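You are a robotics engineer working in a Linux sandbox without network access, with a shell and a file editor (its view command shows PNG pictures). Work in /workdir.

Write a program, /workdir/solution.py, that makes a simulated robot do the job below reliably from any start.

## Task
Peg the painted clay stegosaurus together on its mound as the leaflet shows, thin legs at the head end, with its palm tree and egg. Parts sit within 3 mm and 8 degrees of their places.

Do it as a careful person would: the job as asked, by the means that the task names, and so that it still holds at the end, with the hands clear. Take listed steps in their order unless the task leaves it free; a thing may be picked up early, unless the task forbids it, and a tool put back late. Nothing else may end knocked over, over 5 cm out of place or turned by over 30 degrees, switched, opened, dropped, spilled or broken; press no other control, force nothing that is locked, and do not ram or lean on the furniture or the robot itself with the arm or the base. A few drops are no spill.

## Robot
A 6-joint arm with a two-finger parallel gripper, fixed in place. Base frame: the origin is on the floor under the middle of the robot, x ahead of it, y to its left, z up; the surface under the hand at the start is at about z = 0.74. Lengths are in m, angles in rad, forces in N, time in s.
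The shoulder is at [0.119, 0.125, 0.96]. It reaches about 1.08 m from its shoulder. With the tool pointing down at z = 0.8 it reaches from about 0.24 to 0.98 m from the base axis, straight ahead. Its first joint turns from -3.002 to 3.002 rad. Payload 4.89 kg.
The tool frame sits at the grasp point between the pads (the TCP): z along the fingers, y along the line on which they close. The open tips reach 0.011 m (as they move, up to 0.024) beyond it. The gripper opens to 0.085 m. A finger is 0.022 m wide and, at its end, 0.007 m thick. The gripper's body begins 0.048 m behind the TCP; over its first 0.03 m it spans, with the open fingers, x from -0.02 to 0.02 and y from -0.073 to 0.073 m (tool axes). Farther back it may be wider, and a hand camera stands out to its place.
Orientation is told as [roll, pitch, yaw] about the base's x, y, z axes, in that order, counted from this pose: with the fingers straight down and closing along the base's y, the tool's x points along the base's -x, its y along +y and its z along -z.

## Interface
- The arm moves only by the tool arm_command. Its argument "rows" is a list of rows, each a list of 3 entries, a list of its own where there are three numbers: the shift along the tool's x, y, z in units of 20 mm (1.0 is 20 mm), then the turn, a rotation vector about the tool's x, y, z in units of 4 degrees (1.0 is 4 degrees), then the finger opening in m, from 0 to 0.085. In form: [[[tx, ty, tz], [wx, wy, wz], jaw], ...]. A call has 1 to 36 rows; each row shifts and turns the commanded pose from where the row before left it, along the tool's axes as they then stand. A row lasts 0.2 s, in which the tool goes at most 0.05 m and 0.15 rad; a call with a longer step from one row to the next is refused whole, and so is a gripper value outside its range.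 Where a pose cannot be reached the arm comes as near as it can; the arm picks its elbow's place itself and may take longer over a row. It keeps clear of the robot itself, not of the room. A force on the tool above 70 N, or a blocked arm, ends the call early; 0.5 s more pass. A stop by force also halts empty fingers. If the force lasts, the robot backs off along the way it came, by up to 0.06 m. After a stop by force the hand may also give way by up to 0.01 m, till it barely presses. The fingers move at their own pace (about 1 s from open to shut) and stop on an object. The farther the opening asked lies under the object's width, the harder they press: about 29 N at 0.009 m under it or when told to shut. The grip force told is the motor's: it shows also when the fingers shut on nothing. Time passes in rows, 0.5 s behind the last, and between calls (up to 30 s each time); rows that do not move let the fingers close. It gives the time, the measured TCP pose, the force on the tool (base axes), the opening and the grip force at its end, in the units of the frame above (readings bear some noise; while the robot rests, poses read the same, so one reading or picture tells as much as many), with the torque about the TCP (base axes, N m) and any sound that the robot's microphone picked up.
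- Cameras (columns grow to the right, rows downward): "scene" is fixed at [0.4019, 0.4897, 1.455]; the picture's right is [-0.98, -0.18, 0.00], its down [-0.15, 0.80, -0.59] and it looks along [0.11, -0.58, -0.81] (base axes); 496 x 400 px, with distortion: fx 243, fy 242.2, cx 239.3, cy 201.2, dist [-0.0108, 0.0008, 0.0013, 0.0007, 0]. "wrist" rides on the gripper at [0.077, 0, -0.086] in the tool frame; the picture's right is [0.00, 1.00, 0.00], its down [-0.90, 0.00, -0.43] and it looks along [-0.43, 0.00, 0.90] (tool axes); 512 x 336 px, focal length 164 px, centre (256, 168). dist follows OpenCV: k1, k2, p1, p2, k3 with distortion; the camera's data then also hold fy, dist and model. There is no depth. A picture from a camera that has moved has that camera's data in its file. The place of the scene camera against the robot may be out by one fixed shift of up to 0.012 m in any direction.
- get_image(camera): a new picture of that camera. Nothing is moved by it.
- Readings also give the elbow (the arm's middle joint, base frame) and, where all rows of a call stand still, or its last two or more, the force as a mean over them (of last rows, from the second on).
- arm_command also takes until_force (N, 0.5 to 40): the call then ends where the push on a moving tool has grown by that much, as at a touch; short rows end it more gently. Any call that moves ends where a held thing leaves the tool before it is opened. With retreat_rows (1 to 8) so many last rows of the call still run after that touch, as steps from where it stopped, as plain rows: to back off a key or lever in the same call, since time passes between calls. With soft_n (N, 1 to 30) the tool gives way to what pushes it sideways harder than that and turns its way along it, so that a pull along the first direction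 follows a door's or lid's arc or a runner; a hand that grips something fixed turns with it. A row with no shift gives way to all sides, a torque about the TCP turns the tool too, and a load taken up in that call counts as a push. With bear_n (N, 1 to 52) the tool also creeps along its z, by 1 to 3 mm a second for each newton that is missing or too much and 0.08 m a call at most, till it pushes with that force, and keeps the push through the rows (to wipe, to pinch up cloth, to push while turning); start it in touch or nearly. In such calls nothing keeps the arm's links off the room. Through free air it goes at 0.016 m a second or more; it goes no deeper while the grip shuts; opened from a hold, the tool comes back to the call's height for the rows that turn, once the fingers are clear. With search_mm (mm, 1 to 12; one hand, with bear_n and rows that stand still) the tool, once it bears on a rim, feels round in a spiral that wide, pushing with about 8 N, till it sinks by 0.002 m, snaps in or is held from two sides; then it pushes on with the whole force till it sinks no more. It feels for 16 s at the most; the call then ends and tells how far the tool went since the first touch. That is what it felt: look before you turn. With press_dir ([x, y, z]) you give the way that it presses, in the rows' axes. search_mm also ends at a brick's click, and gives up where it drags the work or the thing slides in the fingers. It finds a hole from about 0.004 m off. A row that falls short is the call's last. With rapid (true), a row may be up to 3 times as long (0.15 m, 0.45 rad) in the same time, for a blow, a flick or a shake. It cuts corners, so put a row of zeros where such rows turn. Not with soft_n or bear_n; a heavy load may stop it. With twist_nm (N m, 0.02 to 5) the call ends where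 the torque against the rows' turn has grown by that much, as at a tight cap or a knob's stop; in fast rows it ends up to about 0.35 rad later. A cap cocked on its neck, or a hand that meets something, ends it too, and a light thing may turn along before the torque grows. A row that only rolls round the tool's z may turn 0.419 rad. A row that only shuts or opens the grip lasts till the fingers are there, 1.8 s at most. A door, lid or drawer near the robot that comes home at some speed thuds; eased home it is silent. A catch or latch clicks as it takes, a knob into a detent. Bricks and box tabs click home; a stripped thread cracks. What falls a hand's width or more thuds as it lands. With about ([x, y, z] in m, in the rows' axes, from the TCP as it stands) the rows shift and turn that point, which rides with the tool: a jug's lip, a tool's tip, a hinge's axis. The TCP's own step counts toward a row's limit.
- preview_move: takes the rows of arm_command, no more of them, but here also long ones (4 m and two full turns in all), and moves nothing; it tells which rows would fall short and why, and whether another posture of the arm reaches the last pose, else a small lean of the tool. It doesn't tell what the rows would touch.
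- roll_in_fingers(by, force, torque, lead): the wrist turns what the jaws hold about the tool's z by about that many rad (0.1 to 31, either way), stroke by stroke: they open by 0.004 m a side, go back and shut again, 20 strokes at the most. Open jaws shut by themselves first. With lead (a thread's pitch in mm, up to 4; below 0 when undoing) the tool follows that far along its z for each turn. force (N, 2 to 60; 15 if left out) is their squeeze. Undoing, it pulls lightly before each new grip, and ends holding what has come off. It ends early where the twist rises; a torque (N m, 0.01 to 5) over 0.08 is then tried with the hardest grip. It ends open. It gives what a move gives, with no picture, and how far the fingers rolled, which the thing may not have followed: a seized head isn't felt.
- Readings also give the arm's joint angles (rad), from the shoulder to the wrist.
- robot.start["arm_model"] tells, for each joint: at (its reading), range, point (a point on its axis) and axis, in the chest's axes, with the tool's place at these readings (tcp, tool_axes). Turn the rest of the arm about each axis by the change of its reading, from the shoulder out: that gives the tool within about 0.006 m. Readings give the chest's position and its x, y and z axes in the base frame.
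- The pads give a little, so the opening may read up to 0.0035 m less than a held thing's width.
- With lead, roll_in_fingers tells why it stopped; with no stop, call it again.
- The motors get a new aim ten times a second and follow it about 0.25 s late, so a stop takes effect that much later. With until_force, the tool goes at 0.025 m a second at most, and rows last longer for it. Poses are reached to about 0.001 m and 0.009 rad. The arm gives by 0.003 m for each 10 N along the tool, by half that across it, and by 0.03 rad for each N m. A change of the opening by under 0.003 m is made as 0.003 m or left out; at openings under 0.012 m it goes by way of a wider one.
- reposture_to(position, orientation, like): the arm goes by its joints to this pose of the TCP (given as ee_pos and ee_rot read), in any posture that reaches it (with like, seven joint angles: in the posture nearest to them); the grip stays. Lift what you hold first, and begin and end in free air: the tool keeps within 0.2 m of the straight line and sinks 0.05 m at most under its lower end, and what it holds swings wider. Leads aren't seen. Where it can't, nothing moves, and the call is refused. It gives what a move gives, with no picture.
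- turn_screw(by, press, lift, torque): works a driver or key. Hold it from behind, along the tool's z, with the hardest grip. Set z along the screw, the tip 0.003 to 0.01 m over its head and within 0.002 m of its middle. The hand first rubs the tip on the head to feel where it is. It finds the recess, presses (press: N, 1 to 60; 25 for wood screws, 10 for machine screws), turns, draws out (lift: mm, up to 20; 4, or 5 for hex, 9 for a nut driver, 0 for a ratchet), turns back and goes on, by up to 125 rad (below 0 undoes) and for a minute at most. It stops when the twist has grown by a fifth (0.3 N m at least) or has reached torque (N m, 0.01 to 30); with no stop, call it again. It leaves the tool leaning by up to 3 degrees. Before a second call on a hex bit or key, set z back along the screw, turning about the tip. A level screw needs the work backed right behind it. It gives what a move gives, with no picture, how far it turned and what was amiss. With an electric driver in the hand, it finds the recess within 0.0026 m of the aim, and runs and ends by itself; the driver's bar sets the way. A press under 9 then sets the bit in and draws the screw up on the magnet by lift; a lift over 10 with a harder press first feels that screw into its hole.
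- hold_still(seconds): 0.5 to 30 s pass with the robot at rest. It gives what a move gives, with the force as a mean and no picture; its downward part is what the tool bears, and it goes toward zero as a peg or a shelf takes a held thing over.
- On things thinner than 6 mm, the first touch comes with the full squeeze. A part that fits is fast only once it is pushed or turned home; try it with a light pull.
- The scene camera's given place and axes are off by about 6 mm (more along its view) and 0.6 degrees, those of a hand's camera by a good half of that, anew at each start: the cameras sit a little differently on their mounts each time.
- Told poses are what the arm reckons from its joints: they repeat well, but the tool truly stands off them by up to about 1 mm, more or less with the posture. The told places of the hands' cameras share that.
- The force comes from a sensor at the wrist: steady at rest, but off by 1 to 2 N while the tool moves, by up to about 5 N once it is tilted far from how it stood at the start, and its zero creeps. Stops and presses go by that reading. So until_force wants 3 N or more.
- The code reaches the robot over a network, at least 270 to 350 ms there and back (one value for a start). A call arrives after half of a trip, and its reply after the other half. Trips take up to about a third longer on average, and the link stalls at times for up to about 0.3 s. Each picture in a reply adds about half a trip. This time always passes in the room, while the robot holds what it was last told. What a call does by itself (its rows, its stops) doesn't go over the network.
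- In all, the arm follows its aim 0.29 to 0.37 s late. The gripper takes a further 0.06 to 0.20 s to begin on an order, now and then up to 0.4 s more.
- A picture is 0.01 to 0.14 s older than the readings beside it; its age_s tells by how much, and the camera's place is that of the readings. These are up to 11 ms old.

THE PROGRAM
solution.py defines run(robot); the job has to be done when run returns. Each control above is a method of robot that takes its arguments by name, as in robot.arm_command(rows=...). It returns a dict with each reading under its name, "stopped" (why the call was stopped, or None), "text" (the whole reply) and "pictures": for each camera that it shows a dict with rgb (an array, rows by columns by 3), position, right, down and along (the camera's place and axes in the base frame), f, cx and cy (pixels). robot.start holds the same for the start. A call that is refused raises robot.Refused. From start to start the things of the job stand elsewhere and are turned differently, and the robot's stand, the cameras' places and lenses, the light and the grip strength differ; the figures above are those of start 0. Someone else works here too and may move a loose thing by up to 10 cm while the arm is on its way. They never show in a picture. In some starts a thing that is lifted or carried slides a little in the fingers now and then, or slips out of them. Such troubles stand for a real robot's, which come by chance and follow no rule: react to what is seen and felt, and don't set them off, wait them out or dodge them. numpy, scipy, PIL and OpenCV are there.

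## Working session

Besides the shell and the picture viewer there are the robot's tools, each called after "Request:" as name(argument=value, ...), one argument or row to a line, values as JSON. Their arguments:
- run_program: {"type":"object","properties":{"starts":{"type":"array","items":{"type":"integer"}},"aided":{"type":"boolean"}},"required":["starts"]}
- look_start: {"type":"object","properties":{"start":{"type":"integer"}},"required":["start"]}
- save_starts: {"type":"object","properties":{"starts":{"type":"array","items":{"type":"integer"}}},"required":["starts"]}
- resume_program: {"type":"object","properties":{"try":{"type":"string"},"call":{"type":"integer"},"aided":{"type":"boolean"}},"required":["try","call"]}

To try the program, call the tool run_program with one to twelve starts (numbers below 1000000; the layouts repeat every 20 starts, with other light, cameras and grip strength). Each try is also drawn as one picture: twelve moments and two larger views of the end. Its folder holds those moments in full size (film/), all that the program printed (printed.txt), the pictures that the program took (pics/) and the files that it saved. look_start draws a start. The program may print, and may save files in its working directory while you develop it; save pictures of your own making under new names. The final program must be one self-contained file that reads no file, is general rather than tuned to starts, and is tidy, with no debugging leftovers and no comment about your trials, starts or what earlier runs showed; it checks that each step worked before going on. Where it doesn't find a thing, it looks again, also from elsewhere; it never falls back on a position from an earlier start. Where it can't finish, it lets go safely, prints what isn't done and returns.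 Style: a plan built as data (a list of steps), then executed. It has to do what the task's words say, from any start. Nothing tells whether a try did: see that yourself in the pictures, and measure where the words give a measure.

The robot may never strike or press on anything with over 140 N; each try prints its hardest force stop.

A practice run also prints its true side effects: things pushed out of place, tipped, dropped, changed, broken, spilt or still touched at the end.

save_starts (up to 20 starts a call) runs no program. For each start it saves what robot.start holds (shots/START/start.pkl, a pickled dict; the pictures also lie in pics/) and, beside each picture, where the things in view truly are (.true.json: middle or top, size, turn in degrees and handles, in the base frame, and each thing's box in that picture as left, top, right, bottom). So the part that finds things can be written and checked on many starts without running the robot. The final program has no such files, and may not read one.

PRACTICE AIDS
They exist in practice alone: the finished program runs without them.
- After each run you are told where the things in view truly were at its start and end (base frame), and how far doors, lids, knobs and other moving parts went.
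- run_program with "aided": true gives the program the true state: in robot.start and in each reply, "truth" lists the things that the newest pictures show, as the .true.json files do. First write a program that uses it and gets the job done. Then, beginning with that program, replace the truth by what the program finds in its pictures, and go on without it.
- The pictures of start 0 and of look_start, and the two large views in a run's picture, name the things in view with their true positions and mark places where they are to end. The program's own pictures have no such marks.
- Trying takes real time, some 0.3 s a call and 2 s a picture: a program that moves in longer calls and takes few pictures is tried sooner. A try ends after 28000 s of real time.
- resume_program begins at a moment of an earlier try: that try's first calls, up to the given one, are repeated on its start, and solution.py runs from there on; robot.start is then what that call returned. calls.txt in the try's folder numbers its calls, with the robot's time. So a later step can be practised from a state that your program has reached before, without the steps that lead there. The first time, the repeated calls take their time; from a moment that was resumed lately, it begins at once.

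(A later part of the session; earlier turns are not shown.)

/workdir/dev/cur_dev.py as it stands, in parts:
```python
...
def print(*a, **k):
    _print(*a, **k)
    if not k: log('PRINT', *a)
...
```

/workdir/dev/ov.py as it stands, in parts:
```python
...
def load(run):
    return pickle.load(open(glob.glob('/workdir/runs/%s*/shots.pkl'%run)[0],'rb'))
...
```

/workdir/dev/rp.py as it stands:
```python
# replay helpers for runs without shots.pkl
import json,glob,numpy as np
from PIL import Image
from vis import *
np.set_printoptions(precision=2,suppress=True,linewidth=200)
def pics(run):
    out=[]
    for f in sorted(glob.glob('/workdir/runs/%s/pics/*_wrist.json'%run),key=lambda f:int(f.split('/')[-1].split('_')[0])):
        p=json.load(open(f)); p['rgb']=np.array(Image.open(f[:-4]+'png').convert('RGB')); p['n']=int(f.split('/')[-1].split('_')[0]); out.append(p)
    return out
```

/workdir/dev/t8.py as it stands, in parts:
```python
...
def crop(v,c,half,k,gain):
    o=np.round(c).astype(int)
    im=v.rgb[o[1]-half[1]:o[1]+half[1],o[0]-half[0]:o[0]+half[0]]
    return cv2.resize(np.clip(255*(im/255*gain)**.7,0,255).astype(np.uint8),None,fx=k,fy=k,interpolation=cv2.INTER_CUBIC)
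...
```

```bash
cd /workdir/dev && python t42.py 038 && python - <<'E'
import pickle,glob
for f in sorted(glob.glob('/workdir/runs/038*/shots.pkl')):
    S=pickle.load(open(f,'rb')); best={}
    for s in S:
        if s['step']=='' and s['scene'] and 'palm crown' in s['scene']['placed']:
            for t in s['truth']:
                k=t['name'].split()[-1]
                best[k]=max(best.get(k,0),t['tilt'])
    print(f.split('/')[-2][-3:],'TRUE max tilt',{k:best.get(k) for k in('body','head','tail','spike','egg','trunk','crown','plate')})
E
```

```text
t60 cal 0.06 v3 body 0.4 head 5.2 tail 3.7 | inner 3.4 (to tail 3.7) | outer 8.6 (to tail 8.5) egg 1.7 trunk 0.1 crown 0.8 | plates<=1.3
t61 cal 0.06 v3 body 0.8 head 4.9 tail 3.3 | inner 5.8 (to tail 5.5) | outer 5.2 (to tail 5.8) egg 5.3 trunk 1.3 crown 1.2 | plates<=2.0
t62 cal 0.05 v3 body 0.6 head 5.4 tail 5.3 | inner 5.7 (to tail 7.2) | outer 4.8 (to tail 6.0) egg 5.5 trunk 1.6 crown 0.4 | plates<=2.5
t63 cal 0.07 v3 body 0.4 head 5.3 tail 4.1 | inner 2.5 (to tail 3.2) | outer 4.6 (to tail 4.5) egg 6.1 trunk 1.7 crown 1.3 | plates<=2.9
t64 cal 0.05 v3 body 0.5 head 6.2 tail 3.5 | inner 2.7 (to tail 2.6) | outer 3.7 (to tail 2.9) egg 4.6 trunk 1.9 crown 1.1 | plates<=8.5
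t65 cal 0.06 v3 body 0.5 head 5.5 tail 4.5 | inner 3.8 (to tail 0.6) | outer 4.4 (to tail 4.3) egg 5.0 trunk 0.8 crown 1.0 | plates<=8.1
t66 cal 0.10 v3 body 0.6 head 4.7 tail 4.0 | inner 3.4 (to tail 4.1) | outer 5.1 (to tail 4.9) egg 2.1 trunk 0.9 crown 0.9 | plates<=2.9
t67 cal 0.06 v3 body 0.7 head 4.8 tail 3.9 | inner 3.5 (to tail 1.1) | outer 4.6 (to tail 3.7) egg 2.4 trunk 0.7 crown 1.7 | plates<=7.7
t60 TRUE max tilt {'body': 0, 'head': 2, 'tail': 2, 'spike': 8, 'egg': None, 'trunk': 0, 'crown': 0, 'plate': 0}
t61 TRUE max tilt {'body': 0, 'head': 2, 'tail': 2, 'spike': 6, 'egg': None, 'trunk': 0, 'crown': 0, 'plate': 0}
t62 TRUE max tilt {'body': 0, 'head': 2, 'tail': 2, 'spike': 6, 'egg': None, 'trunk': 0, 'crown': 0, 'plate': 0}
t63 TRUE max tilt {'body': 0, 'head': 2, 'tail': 2, 'spike': 4, 'egg': None, 'trunk': 0, 'crown': 0, 'plate': 0}
t64 TRUE max tilt {'body': 0, 'head': 2, 'tail': 2, 'spike': 4, 'egg': None, 'trunk': 0, 'crown': 0, 'plate': 0}
t65 TRUE max tilt {'body': 0, 'head': 2, 'tail': 2, 'spike': 4, 'egg': None, 'trunk': 0, 'crown': 0, 'plate': 0}
t66 TRUE max tilt {'body': 0, 'head': 2, 'tail': 2, 'spike': 5, 'egg': None, 'trunk': 0, 'crown': 0, 'plate': 0}
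t67 TRUE max tilt {'body': 0, 'head': 2, 'tail': 2, 'spike': 4, 'egg': None, 'trunk': 0, 'crown': 0, 'plate': 0}
```

```bash
cd /workdir && python - <<'E'
import glob
from PIL import Image, ImageDraw
W,H=512,300
M=Image.new('RGB',(3*W,4*H))
for r,s in enumerate((406,407,410,408)):
    fs=sorted(glob.glob(f'runs/039_start{s}/pics/*wrist.png'))
    for c,f in enumerate(fs[-3:]):
        im=Image.open(f).convert('RGB').crop((110,90,402,261)).resize((W,H),Image.LANCZOS).rotate(180)
        ImageDraw.Draw(im).text((4,4),str(s),fill=(255,255,0))
        M.paste(im,(c*W,r*H))
M.save('v/plates039.png')
E
```

```text
(no output)
```

View /workdir/v/plates039.png

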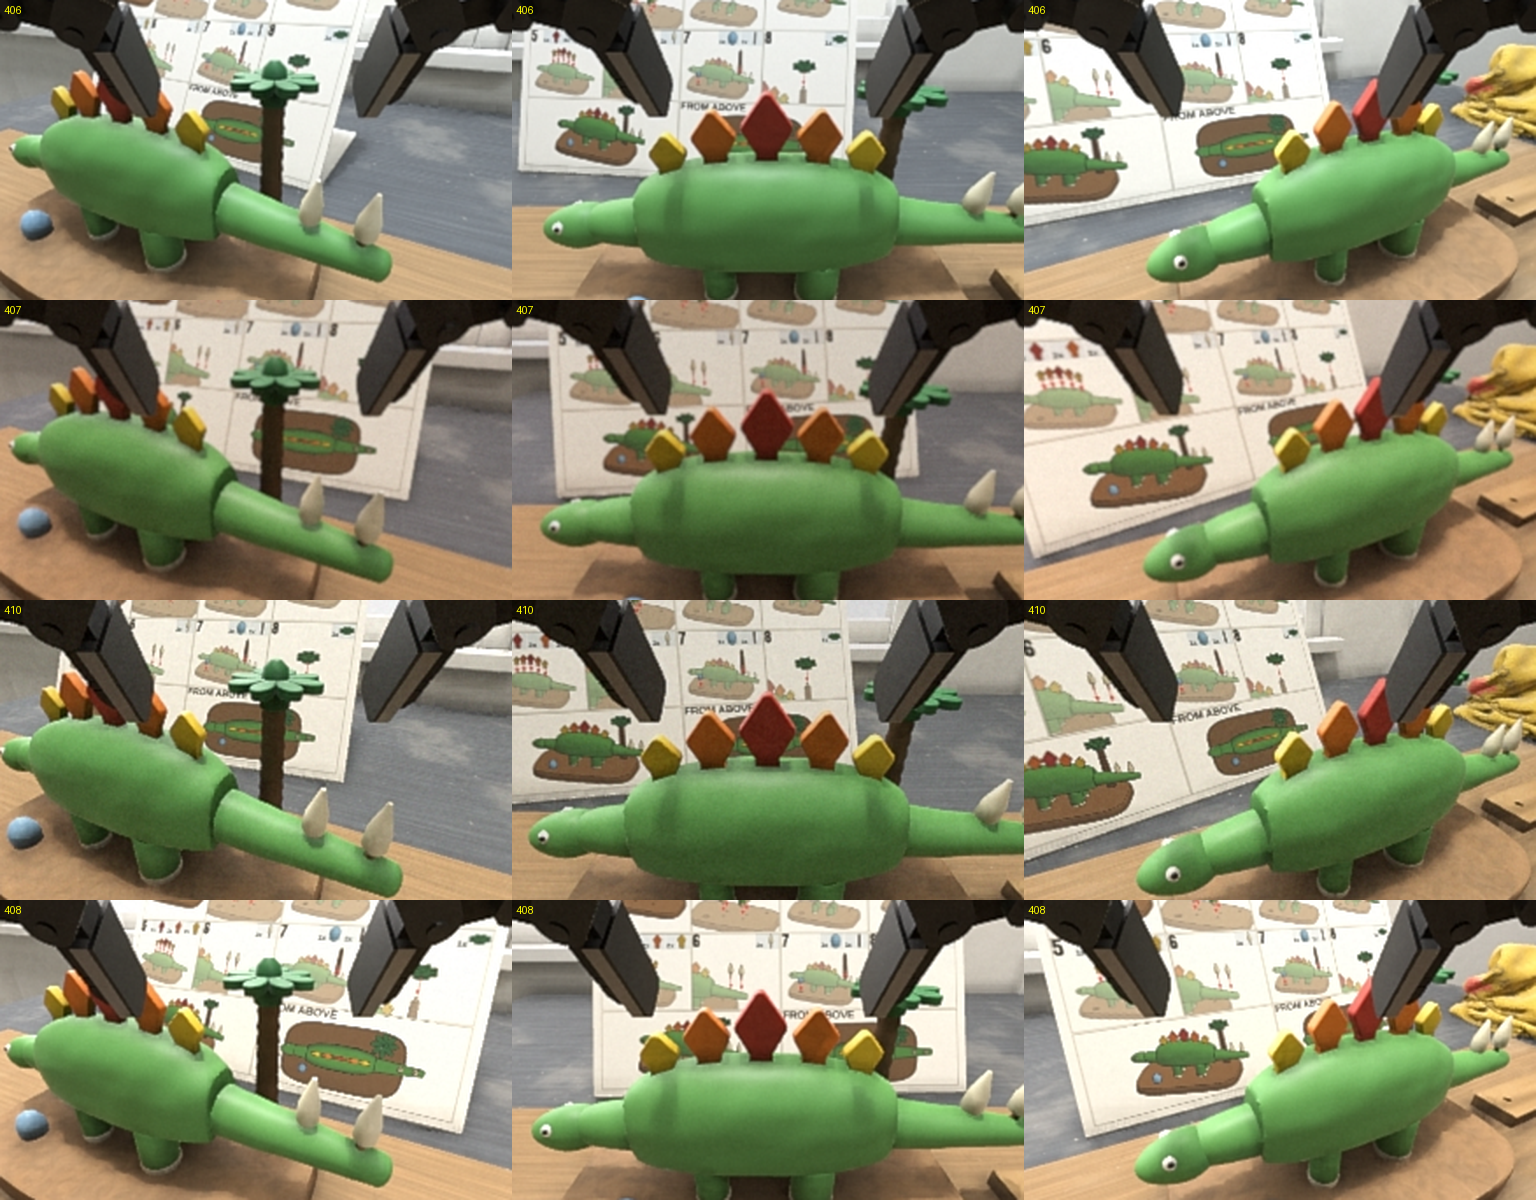

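Request:
run_program(
  starts=[412,413,414,415,416,417,418,419,421,429,431,435],
)

```text
start 412: the program ran to its end; ended at 648 s after 321 calls; force stops 0; side effects: none; picture: runs/040_start412/film.png
truly, at the start (base frame, m): thin green leg middle [0.578, 0.225, 0.782], turned -90.0 degrees; thin green leg middle [0.578, 0.125, 0.782], turned -90.0 degrees; thick green leg middle [0.578, 0.075, 0.782], turned -90.0 degrees; thick green leg middle [0.578, 0.175, 0.782], turned -90.0 degrees; green dinosaur body middle [0.773, 0.365, 0.78], turned -90.0 degrees; green dinosaur head middle [0.588, 0.378, 0.765], turned -90.0 degrees; green dinosaur tail middle [0.678, 0.363, 0.764], turned -90.0 degrees; yellow back plate middle [0.583, -0.065, 0.771], turned -90.0 degrees; orange back plate middle [0.583, -0.185, 0.774], turned -90.0 degrees; red back plate middle [0.643, -0.065, 0.778], turned -90.0 degrees; orange back plate middle [0.583, -0.125, 0.774], turned -90.0 degrees; yellow back plate middle [0.643, -0.125, 0.771], turned -90.0 degrees; cream tail spike middle [0.643, -0.185, 0.774], turned -90.0 degrees; cream tail spike middle [0.578, -0.005, 0.774], turned -90.0 degrees; brown palm trunk middle [0.728, -0.065, 0.814], turned -90.0 degrees; green palm crown middle [0.793, -0.13, 0.765], turned -90.0 degrees
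truly, at the end (base frame, m): thin green leg middle [0.722, 0.15, 0.788], turned -90.0 degrees; thick green leg middle [0.722, 0.09, 0.788], turned -90.0 degrees; green dinosaur body middle [0.737, 0.121, 0.834], turned -90.0 degrees; green dinosaur head middle [0.737, 0.217, 0.821], turned -90.0 degrees; green dinosaur tail middle [0.738, 0.011, 0.82], turned -90.0 degrees; yellow back plate middle [0.737, 0.173, 0.86], turned -90.0 degrees; orange back plate middle [0.737, 0.094, 0.869], turned -90.0 degrees; red back plate middle [0.737, 0.121, 0.875], turned -90.0 degrees; orange back plate middle [0.737, 0.148, 0.869], turned -90.0 degrees; yellow back plate middle [0.737, 0.069, 0.86], turned -89.0 degrees; cream tail spike middle [0.737, -0.028, 0.831], turned -88.0 degrees; cream tail spike middle [0.737, -0.001, 0.832], turned -88.0 degrees; brown palm trunk middle [0.781, 0.038, 0.82], turned -89.0 degrees; green palm crown middle [0.781, 0.038, 0.885], turned -90.0 degrees; blue clay egg middle [0.702, 0.195, 0.778], turned -90.0 degrees; brown clay mound middle [0.738, 0.12, 0.762], turned -90.0 degrees
The stegosaurus is complete.

start 413: the program ran to its end; ended at 652 s after 322 calls; force stops 0; side effects: none; picture: runs/040_start413/film.png
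truly, at the start (base frame, m): thin green leg middle [0.578, 0.225, 0.782], turned -90.0 degrees; thin green leg middle [0.578, 0.125, 0.782], turned -90.0 degrees; thick green leg middle [0.578, 0.075, 0.782], turned -90.0 degrees; thick green leg middle [0.578, 0.175, 0.782], turned -90.0 degrees; green dinosaur body middle [0.773, 0.365, 0.78], turned -90.0 degrees; green dinosaur head middle [0.588, 0.378, 0.765], turned -90.0 degrees; green dinosaur tail middle [0.678, 0.363, 0.764], turned -90.0 degrees; yellow back plate middle [0.583, -0.065, 0.771], turned -90.0 degrees; orange back plate middle [0.583, -0.185, 0.774], turned -90.0 degrees; red back plate middle [0.643, -0.065, 0.778], turned -90.0 degrees; orange back plate middle [0.583, -0.125, 0.774], turned -90.0 degrees; cream tail spike middle [0.578, -0.005, 0.774], turned -90.0 degrees; brown palm trunk middle [0.728, -0.065, 0.814], turned -90.0 degrees; green palm crown middle [0.793, -0.13, 0.765], turned -90.0 degrees; blue clay egg middle [0.728, -0.185, 0.772], turned -90.0 degrees
truly, at the end (base frame, m): thin green leg middle [0.722, 0.151, 0.788], turned -90.0 degrees; thick green leg middle [0.722, 0.091, 0.788], turned -89.0 degrees; green dinosaur body middle [0.737, 0.121, 0.834], turned -90.0 degrees; green dinosaur head middle [0.737, 0.217, 0.821], turned -90.0 degrees; green dinosaur tail middle [0.737, 0.011, 0.82], turned -90.0 degrees; yellow back plate middle [0.737, 0.173, 0.86], turned -89.0 degrees; orange back plate middle [0.737, 0.094, 0.869], turned -90.0 degrees; red back plate middle [0.737, 0.121, 0.875], turned -90.0 degrees; orange back plate middle [0.737, 0.148, 0.869], turned -90.0 degrees; yellow back plate middle [0.737, 0.069, 0.86], turned -90.0 degrees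; cream tail spike middle [0.738, -0.028, 0.831], turned -89.0 degrees; cream tail spike middle [0.738, 0.0, 0.832], turned -87.0 degrees; brown palm trunk middle [0.781, 0.038, 0.82], turned -103.0 degrees; green palm crown middle [0.781, 0.038, 0.885], turned -90.0 degrees; blue clay egg middle [0.702, 0.195, 0.778], turned -91.0 degrees; brown clay mound middle [0.738, 0.12, 0.762], turned -90.0 degrees
The stegosaurus is complete.

start 414: the program ran to its end; ended at 669 s after 326 calls; force stops 0; side effects: none; picture: runs/040_start414/film.png
truly, at the start (base frame, m): thin green leg middle [0.578, 0.225, 0.782], turned -90.0 degrees; thin green leg middle [0.578, 0.125, 0.782], turned -90.0 degrees; thick green leg middle [0.578, 0.075, 0.782], turned -90.0 degrees; thick green leg middle [0.578, 0.175, 0.782], turned -90.0 degrees; green dinosaur body middle [0.773, 0.365, 0.78], turned -90.0 degrees; green dinosaur head middle [0.588, 0.378, 0.765], turned -90.0 degrees; green dinosaur tail middle [0.678, 0.363, 0.764], turned -90.0 degrees; yellow back plate middle [0.583, -0.065, 0.771], turned -90.0 degrees; orange back plate middle [0.583, -0.185, 0.774], turned -90.0 degrees; red back plate middle [0.643, -0.065, 0.778], turned -90.0 degrees; orange back plate middle [0.583, -0.125, 0.774], turned -90.0 degrees; yellow back plate middle [0.643, -0.125, 0.771], turned -90.0 degrees; cream tail spike middle [0.643, -0.185, 0.774], turned -90.0 degrees; cream tail spike middle [0.578, -0.005, 0.774], turned -90.0 degrees; brown palm trunk middle [0.728, -0.065, 0.814], turned -90.0 degrees; green palm crown middle [0.793, -0.13, 0.765], turned -90.0 degrees
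truly, at the end (base frame, m): thin green leg middle [0.723, 0.151, 0.788], turned -89.0 degrees; thick green leg middle [0.723, 0.091, 0.788], turned -90.0 degrees; green dinosaur body middle [0.739, 0.121, 0.834], turned -90.0 degrees; green dinosaur head middle [0.739, 0.217, 0.821], turned -91.0 degrees; green dinosaur tail middle [0.739, 0.011, 0.82], turned -90.0 degrees; yellow back plate middle [0.739, 0.174, 0.86], turned -89.0 degrees; orange back plate middle [0.739, 0.094, 0.869], turned -89.0 degrees; red back plate middle [0.739, 0.121, 0.875], turned -90.0 degrees; orange back plate middle [0.738, 0.149, 0.869], turned -90.0 degrees; yellow back plate middle [0.739, 0.069, 0.86], turned -92.0 degrees; cream tail spike middle [0.738, -0.028, 0.831], turned -89.0 degrees; cream tail spike middle [0.738, 0.0, 0.832], turned -88.0 degrees; brown palm trunk middle [0.781, 0.038, 0.82], turned -90.0 degrees; green palm crown middle [0.782, 0.038, 0.885], turned -91.0 degrees; blue clay egg middle [0.702, 0.195, 0.778], turned -90.0 degrees; brown clay mound middle [0.738, 0.12, 0.762], turned -90.0 degrees
The stegosaurus is complete.

start 415: the program ran to its end; ended at 614 s after 298 calls; force stops 0; side effects: none; picture: runs/040_start415/film.png
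truly, at the start (base frame, m): thin green leg middle [0.578, 0.225, 0.782], turned -90.0 degrees; thin green leg middle [0.578, 0.125, 0.782], turned -90.0 degrees; thick green leg middle [0.578, 0.075, 0.782], turned -90.0 degrees; thick green leg middle [0.578, 0.175, 0.782], turned -90.0 degrees; green dinosaur body middle [0.773, 0.365, 0.78], turned -90.0 degrees; green dinosaur head middle [0.588, 0.378, 0.765], turned -90.0 degrees; green dinosaur tail middle [0.678, 0.363, 0.764], turned -90.0 degrees; yellow back plate middle [0.583, -0.065, 0.771], turned -90.0 degrees; orange back plate middle [0.583, -0.185, 0.774], turned -90.0 degrees; red back plate middle [0.643, -0.065, 0.778], turned -90.0 degrees; orange back plate middle [0.583, -0.125, 0.774], turned -90.0 degrees; yellow back plate middle [0.643, -0.125, 0.771], turned -90.0 degrees; cream tail spike middle [0.643, -0.185, 0.774], turned -90.0 degrees; brown palm trunk middle [0.728, -0.065, 0.814], turned -90.0 degrees; green palm crown middle [0.793, -0.13, 0.765], turned -90.0 degrees; blue clay egg middle [0.728, -0.185, 0.772], turned -90.0 degrees
truly, at the end (base frame, m): thin green leg middle [0.723, 0.151, 0.788], turned -90.0 degrees; thick green leg middle [0.723, 0.091, 0.788], turned -90.0 degrees; green dinosaur body middle [0.739, 0.121, 0.834], turned -90.0 degrees; green dinosaur head middle [0.739, 0.217, 0.821], turned -90.0 degrees; green dinosaur tail middle [0.739, 0.011, 0.82], turned -90.0 degrees; yellow back plate middle [0.739, 0.173, 0.86], turned -90.0 degrees; orange back plate middle [0.739, 0.095, 0.869], turned -89.0 degrees; red back plate middle [0.739, 0.122, 0.875], turned -91.0 degrees; orange back plate middle [0.739, 0.148, 0.869], turned -91.0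 degrees; yellow back plate middle [0.739, 0.069, 0.86], turned -90.0 degrees; cream tail spike middle [0.739, -0.028, 0.831], turned -91.0 degrees; cream tail spike middle [0.739, 0.0, 0.832], turned -90.0 degrees; brown palm trunk middle [0.781, 0.038, 0.82], turned -90.0 degrees; green palm crown middle [0.781, 0.038, 0.885], turned -90.0 degrees; blue clay egg middle [0.702, 0.195, 0.778], turned -90.0 degrees; brown clay mound middle [0.738, 0.12, 0.762], turned -90.0 degrees
The stegosaurus is complete.

start 416: the program ran to its end; ended at 621 s after 322 calls; force stops 0; side effects: none; picture: runs/040_start416/film.png
truly, at the start (base frame, m): thin green leg middle [0.578, 0.225, 0.782], turned -90.0 degrees; thin green leg middle [0.578, 0.125, 0.782], turned -90.0 degrees; thick green leg middle [0.578, 0.075, 0.782], turned -90.0 degrees; thick green leg middle [0.578, 0.175, 0.782], turned -90.0 degrees; green dinosaur body middle [0.773, 0.365, 0.78], turned -90.0 degrees; green dinosaur head middle [0.588, 0.378, 0.765], turned -90.0 degrees; green dinosaur tail middle [0.678, 0.363, 0.764], turned -90.0 degrees; yellow back plate middle [0.583, -0.065, 0.771], turned -90.0 degrees; orange back plate middle [0.583, -0.185, 0.774], turned -90.0 degrees; red back plate middle [0.643, -0.065, 0.778], turned -90.0 degrees; orange back plate middle [0.583, -0.125, 0.774], turned -90.0 degrees; yellow back plate middle [0.643, -0.125, 0.771], turned -90.0 degrees; cream tail spike middle [0.643, -0.185, 0.774], turned -90.0 degrees; cream tail spike middle [0.578, -0.005, 0.774], turned -90.0 degrees; brown palm trunk middle [0.728, -0.065, 0.814], turned -90.0 degrees; green palm crown middle [0.793, -0.13, 0.765], turned -90.0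 degrees
truly, at the end (base frame, m): thin green leg middle [0.723, 0.15, 0.788], turned -90.0 degrees; thick green leg middle [0.723, 0.09, 0.788], turned -89.0 degrees; green dinosaur body middle [0.739, 0.121, 0.834], turned -90.0 degrees; green dinosaur head middle [0.739, 0.217, 0.821], turned -90.0 degrees; green dinosaur tail middle [0.739, 0.011, 0.82], turned -90.0 degrees; yellow back plate middle [0.739, 0.173, 0.86], turned -92.0 degrees; orange back plate middle [0.739, 0.094, 0.869], turned -93.0 degrees; red back plate middle [0.739, 0.121, 0.875], turned -91.0 degrees; orange back plate middle [0.739, 0.148, 0.869], turned -89.0 degrees; yellow back plate middle [0.739, 0.069, 0.86], turned -93.0 degrees; cream tail spike middle [0.74, -0.029, 0.831], turned -90.0 degrees; cream tail spike middle [0.739, 0.0, 0.832], turned -88.0 degrees; brown palm trunk middle [0.781, 0.039, 0.82], turned -90.0 degrees; green palm crown middle [0.781, 0.038, 0.885], turned -91.0 degrees; blue clay egg middle [0.702, 0.195, 0.778], turned -89.0 degrees; brown clay mound middle [0.738, 0.12, 0.762], turned -90.0 degrees
The stegosaurus is complete.

start 417: the program ran to its end; ended at 624 s after 316 calls; force stops 0; side effects: none; picture: runs/040_start417/film.png
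truly, at the start (base frame, m): thin green leg middle [0.578, 0.225, 0.782], turned -90.0 degrees; thin green leg middle [0.578, 0.125, 0.782], turned -90.0 degrees; thick green leg middle [0.578, 0.075, 0.782], turned -90.0 degrees; thick green leg middle [0.578, 0.175, 0.782], turned -90.0 degrees; green dinosaur body middle [0.773, 0.365, 0.78], turned -90.0 degrees; green dinosaur head middle [0.588, 0.378, 0.765], turned -90.0 degrees; green dinosaur tail middle [0.678, 0.363, 0.764], turned -90.0 degrees; yellow back plate middle [0.583, -0.065, 0.771], turned -90.0 degrees; orange back plate middle [0.583, -0.185, 0.774], turned -90.0 degrees; red back plate middle [0.643, -0.065, 0.778], turned -90.0 degrees; orange back plate middle [0.583, -0.125, 0.774], turned -90.0 degrees; yellow back plate middle [0.643, -0.125, 0.771], turned -90.0 degrees; cream tail spike middle [0.578, -0.005, 0.774], turned -90.0 degrees; brown palm trunk middle [0.728, -0.065, 0.814], turned -90.0 degrees; green palm crown middle [0.793, -0.13, 0.765], turned -90.0 degrees; blue clay egg middle [0.728, -0.185, 0.772], turned -90.0 degrees
truly, at the end (base frame, m): thin green leg middle [0.722, 0.151, 0.788], turned -90.0 degrees; thick green leg middle [0.723, 0.091, 0.788], turned -90.0 degrees; green dinosaur body middle [0.738, 0.121, 0.834], turned -90.0 degrees; green dinosaur head middle [0.739, 0.217, 0.821], turned -91.0 degrees; green dinosaur tail middle [0.737, 0.011, 0.819], turned -90.0 degrees; yellow back plate middle [0.738, 0.173, 0.86], turned -88.0 degrees; orange back plate middle [0.737, 0.094, 0.869], turned -88.0 degrees; red back plate middle [0.737, 0.121, 0.875], turned -90.0 degrees; orange back plate middle [0.738, 0.148, 0.869], turned -88.0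 degrees; yellow back plate middle [0.737, 0.069, 0.86], turned -90.0 degrees; cream tail spike middle [0.738, -0.029, 0.831], turned -90.0 degrees; cream tail spike middle [0.737, -0.001, 0.832], turned -89.0 degrees; brown palm trunk middle [0.781, 0.038, 0.82], turned -90.0 degrees; green palm crown middle [0.781, 0.038, 0.885], turned -90.0 degrees; blue clay egg middle [0.702, 0.195, 0.778], turned -90.0 degrees; brown clay mound middle [0.738, 0.12, 0.762], turned -90.0 degrees
The stegosaurus is complete.

start 418: the program ran to its end; ended at 655 s after 318 calls; force stops 0; side effects: none; picture: runs/040_start418/film.png
truly, at the start (base frame, m): thin green leg middle [0.578, 0.225, 0.782], turned -90.0 degrees; thin green leg middle [0.578, 0.125, 0.782], turned -90.0 degrees; thick green leg middle [0.578, 0.075, 0.782], turned -90.0 degrees; thick green leg middle [0.578, 0.175, 0.782], turned -90.0 degrees; green dinosaur body middle [0.773, 0.365, 0.78], turned -90.0 degrees; green dinosaur head middle [0.588, 0.378, 0.765], turned -90.0 degrees; green dinosaur tail middle [0.678, 0.363, 0.764], turned -90.0 degrees; yellow back plate middle [0.583, -0.065, 0.771], turned -90.0 degrees; orange back plate middle [0.583, -0.185, 0.774], turned -90.0 degrees; red back plate middle [0.643, -0.065, 0.778], turned -90.0 degrees; orange back plate middle [0.583, -0.125, 0.774], turned -90.0 degrees; yellow back plate middle [0.643, -0.125, 0.771], turned -90.0 degrees; cream tail spike middle [0.643, -0.185, 0.774], turned -90.0 degrees; cream tail spike middle [0.578, -0.005, 0.774], turned -90.0 degrees; brown palm trunk middle [0.728, -0.065, 0.814], turned -90.0 degrees; green palm crown middle [0.793, -0.13, 0.765], turned -90.0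 degrees
truly, at the end (base frame, m): thin green leg middle [0.722, 0.15, 0.788], turned -90.0 degrees; thick green leg middle [0.723, 0.09, 0.788], turned -90.0 degrees; green dinosaur body middle [0.738, 0.121, 0.834], turned -90.0 degrees; green dinosaur head middle [0.738, 0.216, 0.821], turned -90.0 degrees; green dinosaur tail middle [0.738, 0.011, 0.82], turned -90.0 degrees; yellow back plate middle [0.737, 0.173, 0.86], turned -90.0 degrees; orange back plate middle [0.738, 0.094, 0.869], turned -90.0 degrees; red back plate middle [0.738, 0.121, 0.875], turned -90.0 degrees; orange back plate middle [0.738, 0.148, 0.869], turned -90.0 degrees; yellow back plate middle [0.738, 0.069, 0.86], turned -92.0 degrees; cream tail spike middle [0.737, -0.029, 0.831], turned -90.0 degrees; cream tail spike middle [0.737, -0.001, 0.832], turned -91.0 degrees; brown palm trunk middle [0.781, 0.038, 0.82], turned -90.0 degrees; green palm crown middle [0.781, 0.037, 0.885], turned -90.0 degrees; blue clay egg middle [0.702, 0.195, 0.778], turned -91.0 degrees; brown clay mound middle [0.738, 0.12, 0.762], turned -90.0 degrees
The stegosaurus is complete.

start 419: the program ran to its end; ended at 655 s after 309 calls; force stops 0; side effects: none; picture: runs/040_start419/film.png
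truly, at the start (base frame, m): thin green leg middle [0.578, 0.225, 0.782], turned -90.0 degrees; thin green leg middle [0.578, 0.125, 0.782], turned -90.0 degrees; thick green leg middle [0.578, 0.075, 0.782], turned -90.0 degrees; thick green leg middle [0.578, 0.175, 0.782], turned -90.0 degrees; green dinosaur body middle [0.773, 0.365, 0.78], turned -90.0 degrees; green dinosaur head middle [0.588, 0.378, 0.765], turned -90.0 degrees; green dinosaur tail middle [0.678, 0.363, 0.764], turned -90.0 degrees; yellow back plate middle [0.583, -0.065, 0.771], turned -90.0 degrees; orange back plate middle [0.583, -0.185, 0.774], turned -90.0 degrees; red back plate middle [0.643, -0.065, 0.778], turned -90.0 degrees; orange back plate middle [0.583, -0.125, 0.774], turned -90.0 degrees; yellow back plate middle [0.643, -0.125, 0.771], turned -90.0 degrees; cream tail spike middle [0.643, -0.185, 0.774], turned -90.0 degrees; cream tail spike middle [0.578, -0.005, 0.774], turned -90.0 degrees; brown palm trunk middle [0.728, -0.065, 0.814], turned -90.0 degrees; green palm crown middle [0.793, -0.13, 0.765], turned -90.0 degrees
truly, at the end (base frame, m): thin green leg middle [0.722, 0.151, 0.788], turned -90.0 degrees; thick green leg middle [0.722, 0.091, 0.788], turned -89.0 degrees; green dinosaur body middle [0.738, 0.121, 0.834], turned -90.0 degrees; green dinosaur head middle [0.738, 0.217, 0.821], turned -90.0 degrees; green dinosaur tail middle [0.737, 0.011, 0.82], turned -90.0 degrees; yellow back plate middle [0.738, 0.174, 0.86], turned -92.0 degrees; orange back plate middle [0.738, 0.095, 0.869], turned -90.0 degrees; red back plate middle [0.738, 0.122, 0.875], turned -90.0 degrees; orange back plate middle [0.737, 0.149, 0.869], turned -91.0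 degrees; yellow back plate middle [0.737, 0.07, 0.86], turned -91.0 degrees; cream tail spike middle [0.737, -0.028, 0.831], turned -90.0 degrees; cream tail spike middle [0.738, 0.0, 0.832], turned -90.0 degrees; brown palm trunk middle [0.781, 0.038, 0.82], turned -90.0 degrees; green palm crown middle [0.781, 0.038, 0.885], turned -90.0 degrees; blue clay egg middle [0.702, 0.195, 0.778], turned -90.0 degrees; brown clay mound middle [0.738, 0.12, 0.762], turned -90.0 degrees
The stegosaurus is complete.

start 421: the program ran to its end; ended at 621 s after 308 calls; force stops 0; side effects: none; picture: runs/040_start421/film.png
truly, at the start (base frame, m): thin green leg middle [0.578, 0.225, 0.782], turned -90.0 degrees; thin green leg middle [0.578, 0.125, 0.782], turned -90.0 degrees; thick green leg middle [0.578, 0.075, 0.782], turned -90.0 degrees; thick green leg middle [0.578, 0.175, 0.782], turned -90.0 degrees; green dinosaur body middle [0.773, 0.365, 0.78], turned -90.0 degrees; green dinosaur head middle [0.588, 0.378, 0.765], turned -90.0 degrees; green dinosaur tail middle [0.678, 0.363, 0.764], turned -90.0 degrees; yellow back plate middle [0.583, -0.065, 0.771], turned -90.0 degrees; orange back plate middle [0.583, -0.185, 0.774], turned -90.0 degrees; red back plate middle [0.643, -0.065, 0.778], turned -90.0 degrees; orange back plate middle [0.583, -0.125, 0.774], turned -90.0 degrees; yellow back plate middle [0.643, -0.125, 0.771], turned -90.0 degrees; cream tail spike middle [0.578, -0.005, 0.774], turned -90.0 degrees; brown palm trunk middle [0.728, -0.065, 0.814], turned -90.0 degrees; green palm crown middle [0.793, -0.13, 0.765], turned -90.0 degrees; blue clay egg middle [0.728, -0.185, 0.772], turned -90.0 degrees
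truly, at the end (base frame, m): thin green leg middle [0.723, 0.15, 0.788], turned -90.0 degrees; thick green leg middle [0.723, 0.09, 0.788], turned -90.0 degrees; green dinosaur body middle [0.739, 0.121, 0.834], turned -90.0 degrees; green dinosaur head middle [0.739, 0.217, 0.821], turned -90.0 degrees; green dinosaur tail middle [0.738, 0.011, 0.819], turned -91.0 degrees; yellow back plate middle [0.738, 0.173, 0.86], turned -89.0 degrees; orange back plate middle [0.739, 0.094, 0.869], turned -89.0 degrees; red back plate middle [0.739, 0.121, 0.875], turned -89.0 degrees; orange back plate middle [0.738, 0.148, 0.869], turned -89.0 degrees; yellow back plate middle [0.739, 0.069, 0.86], turned -88.0 degrees; cream tail spike middle [0.738, -0.029, 0.831], turned -93.0 degrees; cream tail spike middle [0.738, -0.001, 0.832], turned -96.0 degrees; brown palm trunk middle [0.782, 0.038, 0.82], turned -90.0 degrees; green palm crown middle [0.782, 0.038, 0.885], turned -90.0 degrees; blue clay egg middle [0.702, 0.195, 0.778], turned -90.0 degrees; brown clay mound middle [0.738, 0.12, 0.762], turned -90.0 degrees
The stegosaurus is complete.

start 429: the program ran to its end; ended at 620 s after 303 calls; force stops 0; side effects: none; picture: runs/040_start429/film.png
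truly, at the start (base frame, m): thin green leg middle [0.578, 0.225, 0.782], turned -90.0 degrees; thin green leg middle [0.578, 0.125, 0.782], turned -90.0 degrees; thick green leg middle [0.578, 0.075, 0.782], turned -90.0 degrees; thick green leg middle [0.578, 0.175, 0.782], turned -90.0 degrees; green dinosaur body middle [0.773, 0.365, 0.78], turned -90.0 degrees; green dinosaur head middle [0.588, 0.378, 0.765], turned -90.0 degrees; green dinosaur tail middle [0.678, 0.363, 0.764], turned -90.0 degrees; yellow back plate middle [0.583, -0.065, 0.771], turned -90.0 degrees; orange back plate middle [0.583, -0.185, 0.774], turned -90.0 degrees; red back plate middle [0.643, -0.065, 0.778], turned -90.0 degrees; orange back plate middle [0.583, -0.125, 0.774], turned -90.0 degrees; yellow back plate middle [0.643, -0.125, 0.771], turned -90.0 degrees; cream tail spike middle [0.643, -0.185, 0.774], turned -90.0 degrees; cream tail spike middle [0.578, -0.005, 0.774], turned -90.0 degrees; brown palm trunk middle [0.728, -0.065, 0.814], turned -90.0 degrees; green palm crown middle [0.793, -0.13, 0.765], turned -90.0 degrees
truly, at the end (base frame, m): thin green leg middle [0.722, 0.151, 0.788], turned -90.0 degrees; thick green leg middle [0.722, 0.091, 0.788], turned -90.0 degrees; green dinosaur body middle [0.738, 0.121, 0.834], turned -90.0 degrees; green dinosaur head middle [0.738, 0.217, 0.821], turned -90.0 degrees; green dinosaur tail middle [0.738, 0.011, 0.82], turned -90.0 degrees; yellow back plate middle [0.738, 0.174, 0.86], turned -90.0 degrees; orange back plate middle [0.738, 0.094, 0.869], turned -90.0 degrees; red back plate middle [0.738, 0.122, 0.875], turned -90.0 degrees; orange back plate middle [0.738, 0.148, 0.869], turned -91.0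 degrees; yellow back plate middle [0.738, 0.07, 0.86], turned -92.0 degrees; cream tail spike middle [0.738, -0.028, 0.831], turned -89.0 degrees; cream tail spike middle [0.738, 0.0, 0.832], turned -90.0 degrees; brown palm trunk middle [0.781, 0.039, 0.82], turned -90.0 degrees; green palm crown middle [0.781, 0.039, 0.885], turned -90.0 degrees; blue clay egg middle [0.702, 0.195, 0.778], turned -92.0 degrees; brown clay mound middle [0.738, 0.12, 0.762], turned -90.0 degrees
The stegosaurus is complete.

start 431: the program ran to its end; ended at 645 s after 307 calls; force stops 0; side effects: none; picture: runs/040_start431/film.png
truly, at the start (base frame, m): thin green leg middle [0.578, 0.225, 0.782], turned -90.0 degrees; thin green leg middle [0.578, 0.125, 0.782], turned -90.0 degrees; thick green leg middle [0.578, 0.075, 0.782], turned -90.0 degrees; thick green leg middle [0.578, 0.175, 0.782], turned -90.0 degrees; green dinosaur body middle [0.773, 0.365, 0.78], turned -90.0 degrees; green dinosaur head middle [0.588, 0.378, 0.765], turned -90.0 degrees; green dinosaur tail middle [0.678, 0.363, 0.764], turned -90.0 degrees; yellow back plate middle [0.583, -0.065, 0.771], turned -90.0 degrees; orange back plate middle [0.583, -0.185, 0.774], turned -90.0 degrees; red back plate middle [0.643, -0.065, 0.778], turned -90.0 degrees; orange back plate middle [0.583, -0.125, 0.774], turned -90.0 degrees; yellow back plate middle [0.643, -0.125, 0.771], turned -90.0 degrees; cream tail spike middle [0.643, -0.185, 0.774], turned -90.0 degrees; cream tail spike middle [0.578, -0.005, 0.774], turned -90.0 degrees; brown palm trunk middle [0.728, -0.065, 0.814], turned -90.0 degrees; green palm crown middle [0.793, -0.13, 0.765], turned -90.0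 degrees
truly, at the end (base frame, m): thin green leg middle [0.723, 0.151, 0.788], turned -90.0 degrees; thick green leg middle [0.723, 0.091, 0.788], turned -90.0 degrees; green dinosaur body middle [0.739, 0.121, 0.834], turned -90.0 degrees; green dinosaur head middle [0.74, 0.217, 0.821], turned -91.0 degrees; green dinosaur tail middle [0.738, 0.011, 0.82], turned -90.0 degrees; yellow back plate middle [0.739, 0.173, 0.86], turned -91.0 degrees; orange back plate middle [0.738, 0.094, 0.869], turned -89.0 degrees; red back plate middle [0.739, 0.121, 0.875], turned -89.0 degrees; orange back plate middle [0.739, 0.148, 0.869], turned -91.0 degrees; yellow back plate middle [0.739, 0.069, 0.86], turned -90.0 degrees; cream tail spike middle [0.737, -0.028, 0.831], turned -90.0 degrees; cream tail spike middle [0.737, 0.0, 0.832], turned -89.0 degrees; brown palm trunk middle [0.781, 0.038, 0.82], turned -90.0 degrees; green palm crown middle [0.781, 0.038, 0.885], turned -90.0 degrees; blue clay egg middle [0.702, 0.195, 0.778], turned -90.0 degrees; brown clay mound middle [0.738, 0.12, 0.762], turned -90.0 degrees
The stegosaurus is complete.

start 435: the program ran to its end; ended at 987 s after 465 calls; force stops 0; side effects: none; picture: runs/040_start435/film.png
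truly, at the start (base frame, m): thin green leg middle [0.578, 0.225, 0.782], turned -90.0 degrees; thin green leg middle [0.578, 0.125, 0.782], turned -90.0 degrees; thick green leg middle [0.578, 0.075, 0.782], turned -90.0 degrees; thick green leg middle [0.578, 0.175, 0.782], turned -90.0 degrees; green dinosaur body middle [0.773, 0.365, 0.78], turned -90.0 degrees; green dinosaur head middle [0.588, 0.378, 0.765], turned -90.0 degrees; green dinosaur tail middle [0.678, 0.363, 0.764], turned -90.0 degrees; yellow back plate middle [0.583, -0.065, 0.771], turned -90.0 degrees; orange back plate middle [0.583, -0.185, 0.774], turned -90.0 degrees; red back plate middle [0.643, -0.065, 0.778], turned -90.0 degrees; orange back plate middle [0.583, -0.125, 0.774], turned -90.0 degrees; yellow back plate middle [0.643, -0.125, 0.771], turned -90.0 degrees; cream tail spike middle [0.643, -0.185, 0.774], turned -90.0 degrees; cream tail spike middle [0.578, -0.005, 0.774], turned -90.0 degrees; brown palm trunk middle [0.728, -0.065, 0.814], turned -90.0 degrees; green palm crown middle [0.793, -0.13, 0.765], turned -90.0 degrees
truly, at the end (base frame, m): thin green leg middle [0.723, 0.15, 0.788], turned -90.0 degrees; thick green leg middle [0.723, 0.09, 0.788], turned -91.0 degrees; green dinosaur body middle [0.739, 0.121, 0.834], turned -90.0 degrees; green dinosaur head middle [0.739, 0.217, 0.821], turned -90.0 degrees; green dinosaur tail middle [0.739, 0.011, 0.819], turned -90.0 degrees; yellow back plate middle [0.739, 0.173, 0.86], turned -90.0 degrees; orange back plate middle [0.739, 0.094, 0.869], turned -88.0 degrees; red back plate middle [0.739, 0.121, 0.875], turned -89.0 degrees; orange back plate middle [0.739, 0.148, 0.869], turned -87.0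 degrees; yellow back plate middle [0.739, 0.069, 0.86], turned -90.0 degrees; cream tail spike middle [0.737, -0.029, 0.831], turned -90.0 degrees; cream tail spike middle [0.739, -0.001, 0.832], turned -93.0 degrees; brown palm trunk middle [0.781, 0.038, 0.82], turned -90.0 degrees; green palm crown middle [0.781, 0.038, 0.885], turned -90.0 degrees; blue clay egg middle [0.702, 0.195, 0.778], turned -93.0 degrees; brown clay mound middle [0.738, 0.12, 0.762], turned -90.0 degrees
head: the head slipped out
The stegosaurus is complete.
```

```bash
cd /workdir && cmp solution.py runs/040_start435/solution.py && cmp solution.py dev/final_039.py && (cd dev && python t42.py 040 | sed -E 's/body.*\| inner/inner/; s/ \(to tail [0-9.]+\)//g; s/ egg.*//') && python - <<'E'
import glob,json
from PIL import Image, ImageDraw
fs=sorted(glob.glob('runs/040_start435/pics/*wrist.png'),key=lambda f:int(f.split('/')[-1].split('_')[0]))
print(len(fs))
sel=fs[32:92:2]
W,H=256,168
M=Image.new('RGB',(6*W,5*H))
for i,f in enumerate(sel):
    im=Image.open(f).convert('RGB').crop((96,30,416,240)).resize((W,H),Image.LANCZOS).rotate(180)
    ImageDraw.Draw(im).text((4,4),f.split('/')[-1].split('_')[0],fill=(255,255,0))
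    M.paste(im,((i%6)*W,(i//6)*H))
M.save('v/slip435.png')
E
grep -i -c -E "thud|crack" runs/039_start*/calls.txt runs/040_start*/calls.txt | grep -v ':0'; head -5 runs/040_start435/calls.txt | cut -c1-160
```

```text
412 cal 0.08 v3 inner 4.5 | outer 4.2
413 cal 0.06 v3 inner 4.6 | outer 4.2
414 cal 0.08 v3 inner 3.0 | outer 4.4
415 cal 0.07 v3 inner 2.2 | outer 4.8
416 cal 0.07 v3 inner 3.2 | outer 5.8
417 cal 0.10 v3 inner 5.5 | outer 5.0
418 cal 0.09 v3 inner 4.5 | outer 6.1
419 cal 0.08 v3 inner 2.1 | outer 4.3
421 cal 0.06 v3 inner 5.3 | outer 4.4
429 cal 0.07 v3 inner 2.8 | outer 4.6
431 cal 0.05 v3 inner 4.7 | outer 4.4
435 cal 0.07 v3 inner 6.2 | outer 6.0
131
1 2.5 s arm_command
2 2.8 s get_image
3 8.0 s arm_command
4 8.3 s get_image
5 10.8 s arm_command
```

View /workdir/v/slip435.png

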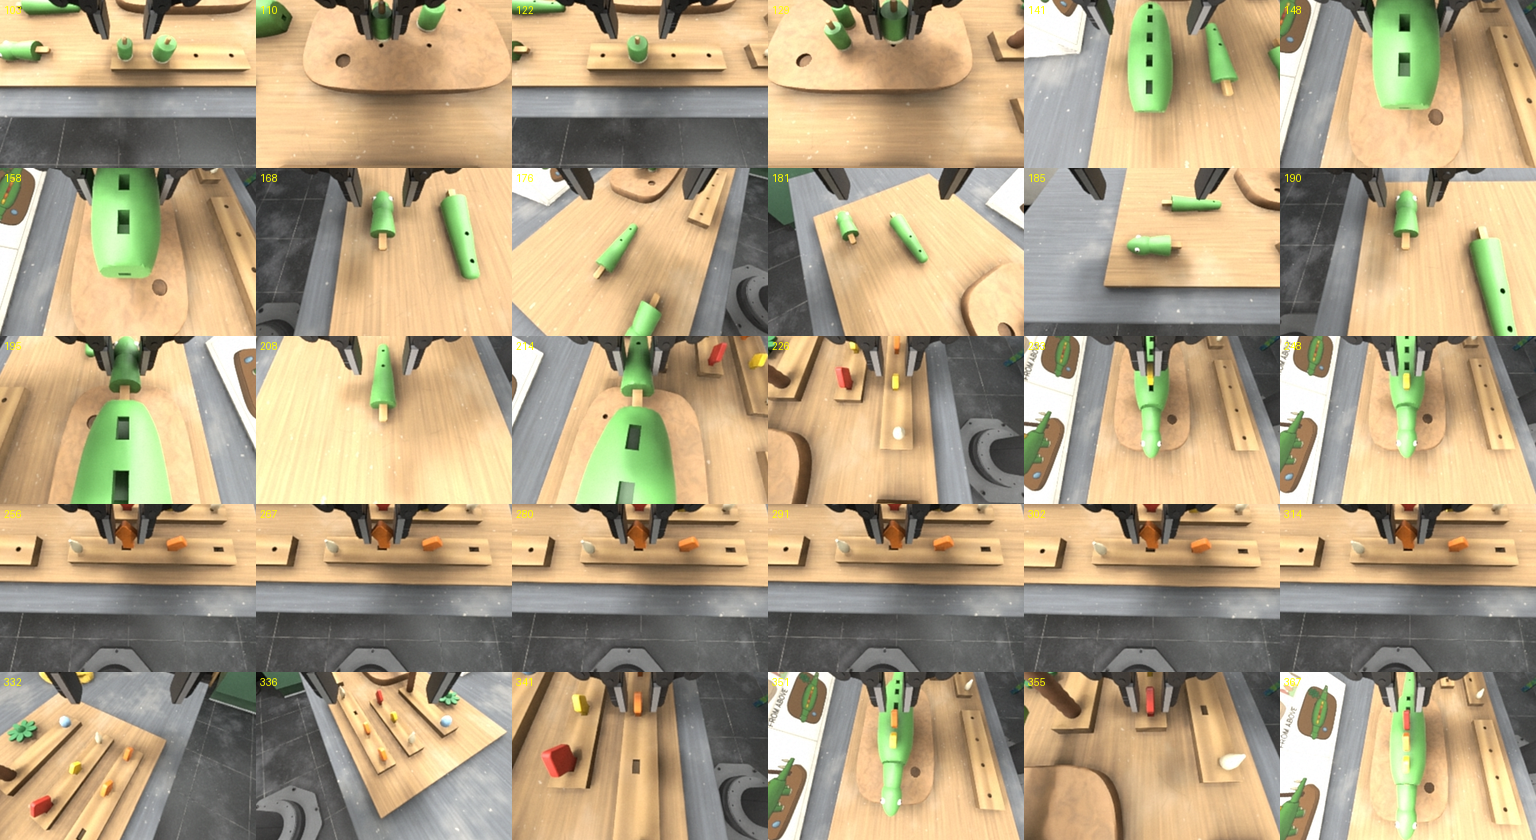

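```bash
cd /workdir && python - <<'E'
import glob,json
from PIL import Image, ImageDraw
fs=sorted(glob.glob('runs/040_start435/pics/*wrist.png'),key=lambda f:int(f.split('/')[-1].split('_')[0]))
n=lambda f:int(f.split('/')[-1].split('_')[0])
print([n(f) for f in fs])
sel=[f for f in fs if 238<n(f)<=262 or 314<=n(f)<=341][:12]
W,H=384,252
M=Image.new('RGB',(4*W,3*H))
for i,f in enumerate(sel):
    im=Image.open(f).convert('RGB').crop((166,110,346,228)).resize((W,H),Image.LANCZOS).rotate(180)
    ImageDraw.Draw(im).text((4,4),str(n(f)),fill=(255,255,0))
    M.paste(im,((i%4)*W,(i//4)*H))
M.save('v/slip435.png')
E
cat runs/040_start435/printed.txt
```

```text
[0, 2, 5, 7, 10, 12, 15, 18, 20, 23, 25, 28, 30, 33, 35, 38, 40, 43, 46, 48, 51, 54, 56, 59, 62, 64, 69, 80, 83, 85, 90, 101, 103, 106, 110, 120, 122, 124, 129, 138, 141, 143, 148, 153, 158, 166, 168, 170, 176, 178, 181, 183, 185, 187, 190, 192, 195, 206, 208, 211, 214, 224, 226, 228, 233, 239, 248, 250, 256, 262, 267, 275, 280, 285, 291, 297, 302, 308, 314, 320, 332, 334, 336, 338, 341, 344, 351, 353, 355, 359, 367, 369, 371, 375, 381, 388, 390, 392, 397, 406, 408, 410, 414, 424, 426, 428, 432, 442, 444, 446, 448, 450, 454, 462, 464, 466, 468, 470, 477, 480, 482, 484, 488, 495, 497, 499, 503, 510, 512, 514, 516]
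head: the head slipped out
The stegosaurus is complete.
```

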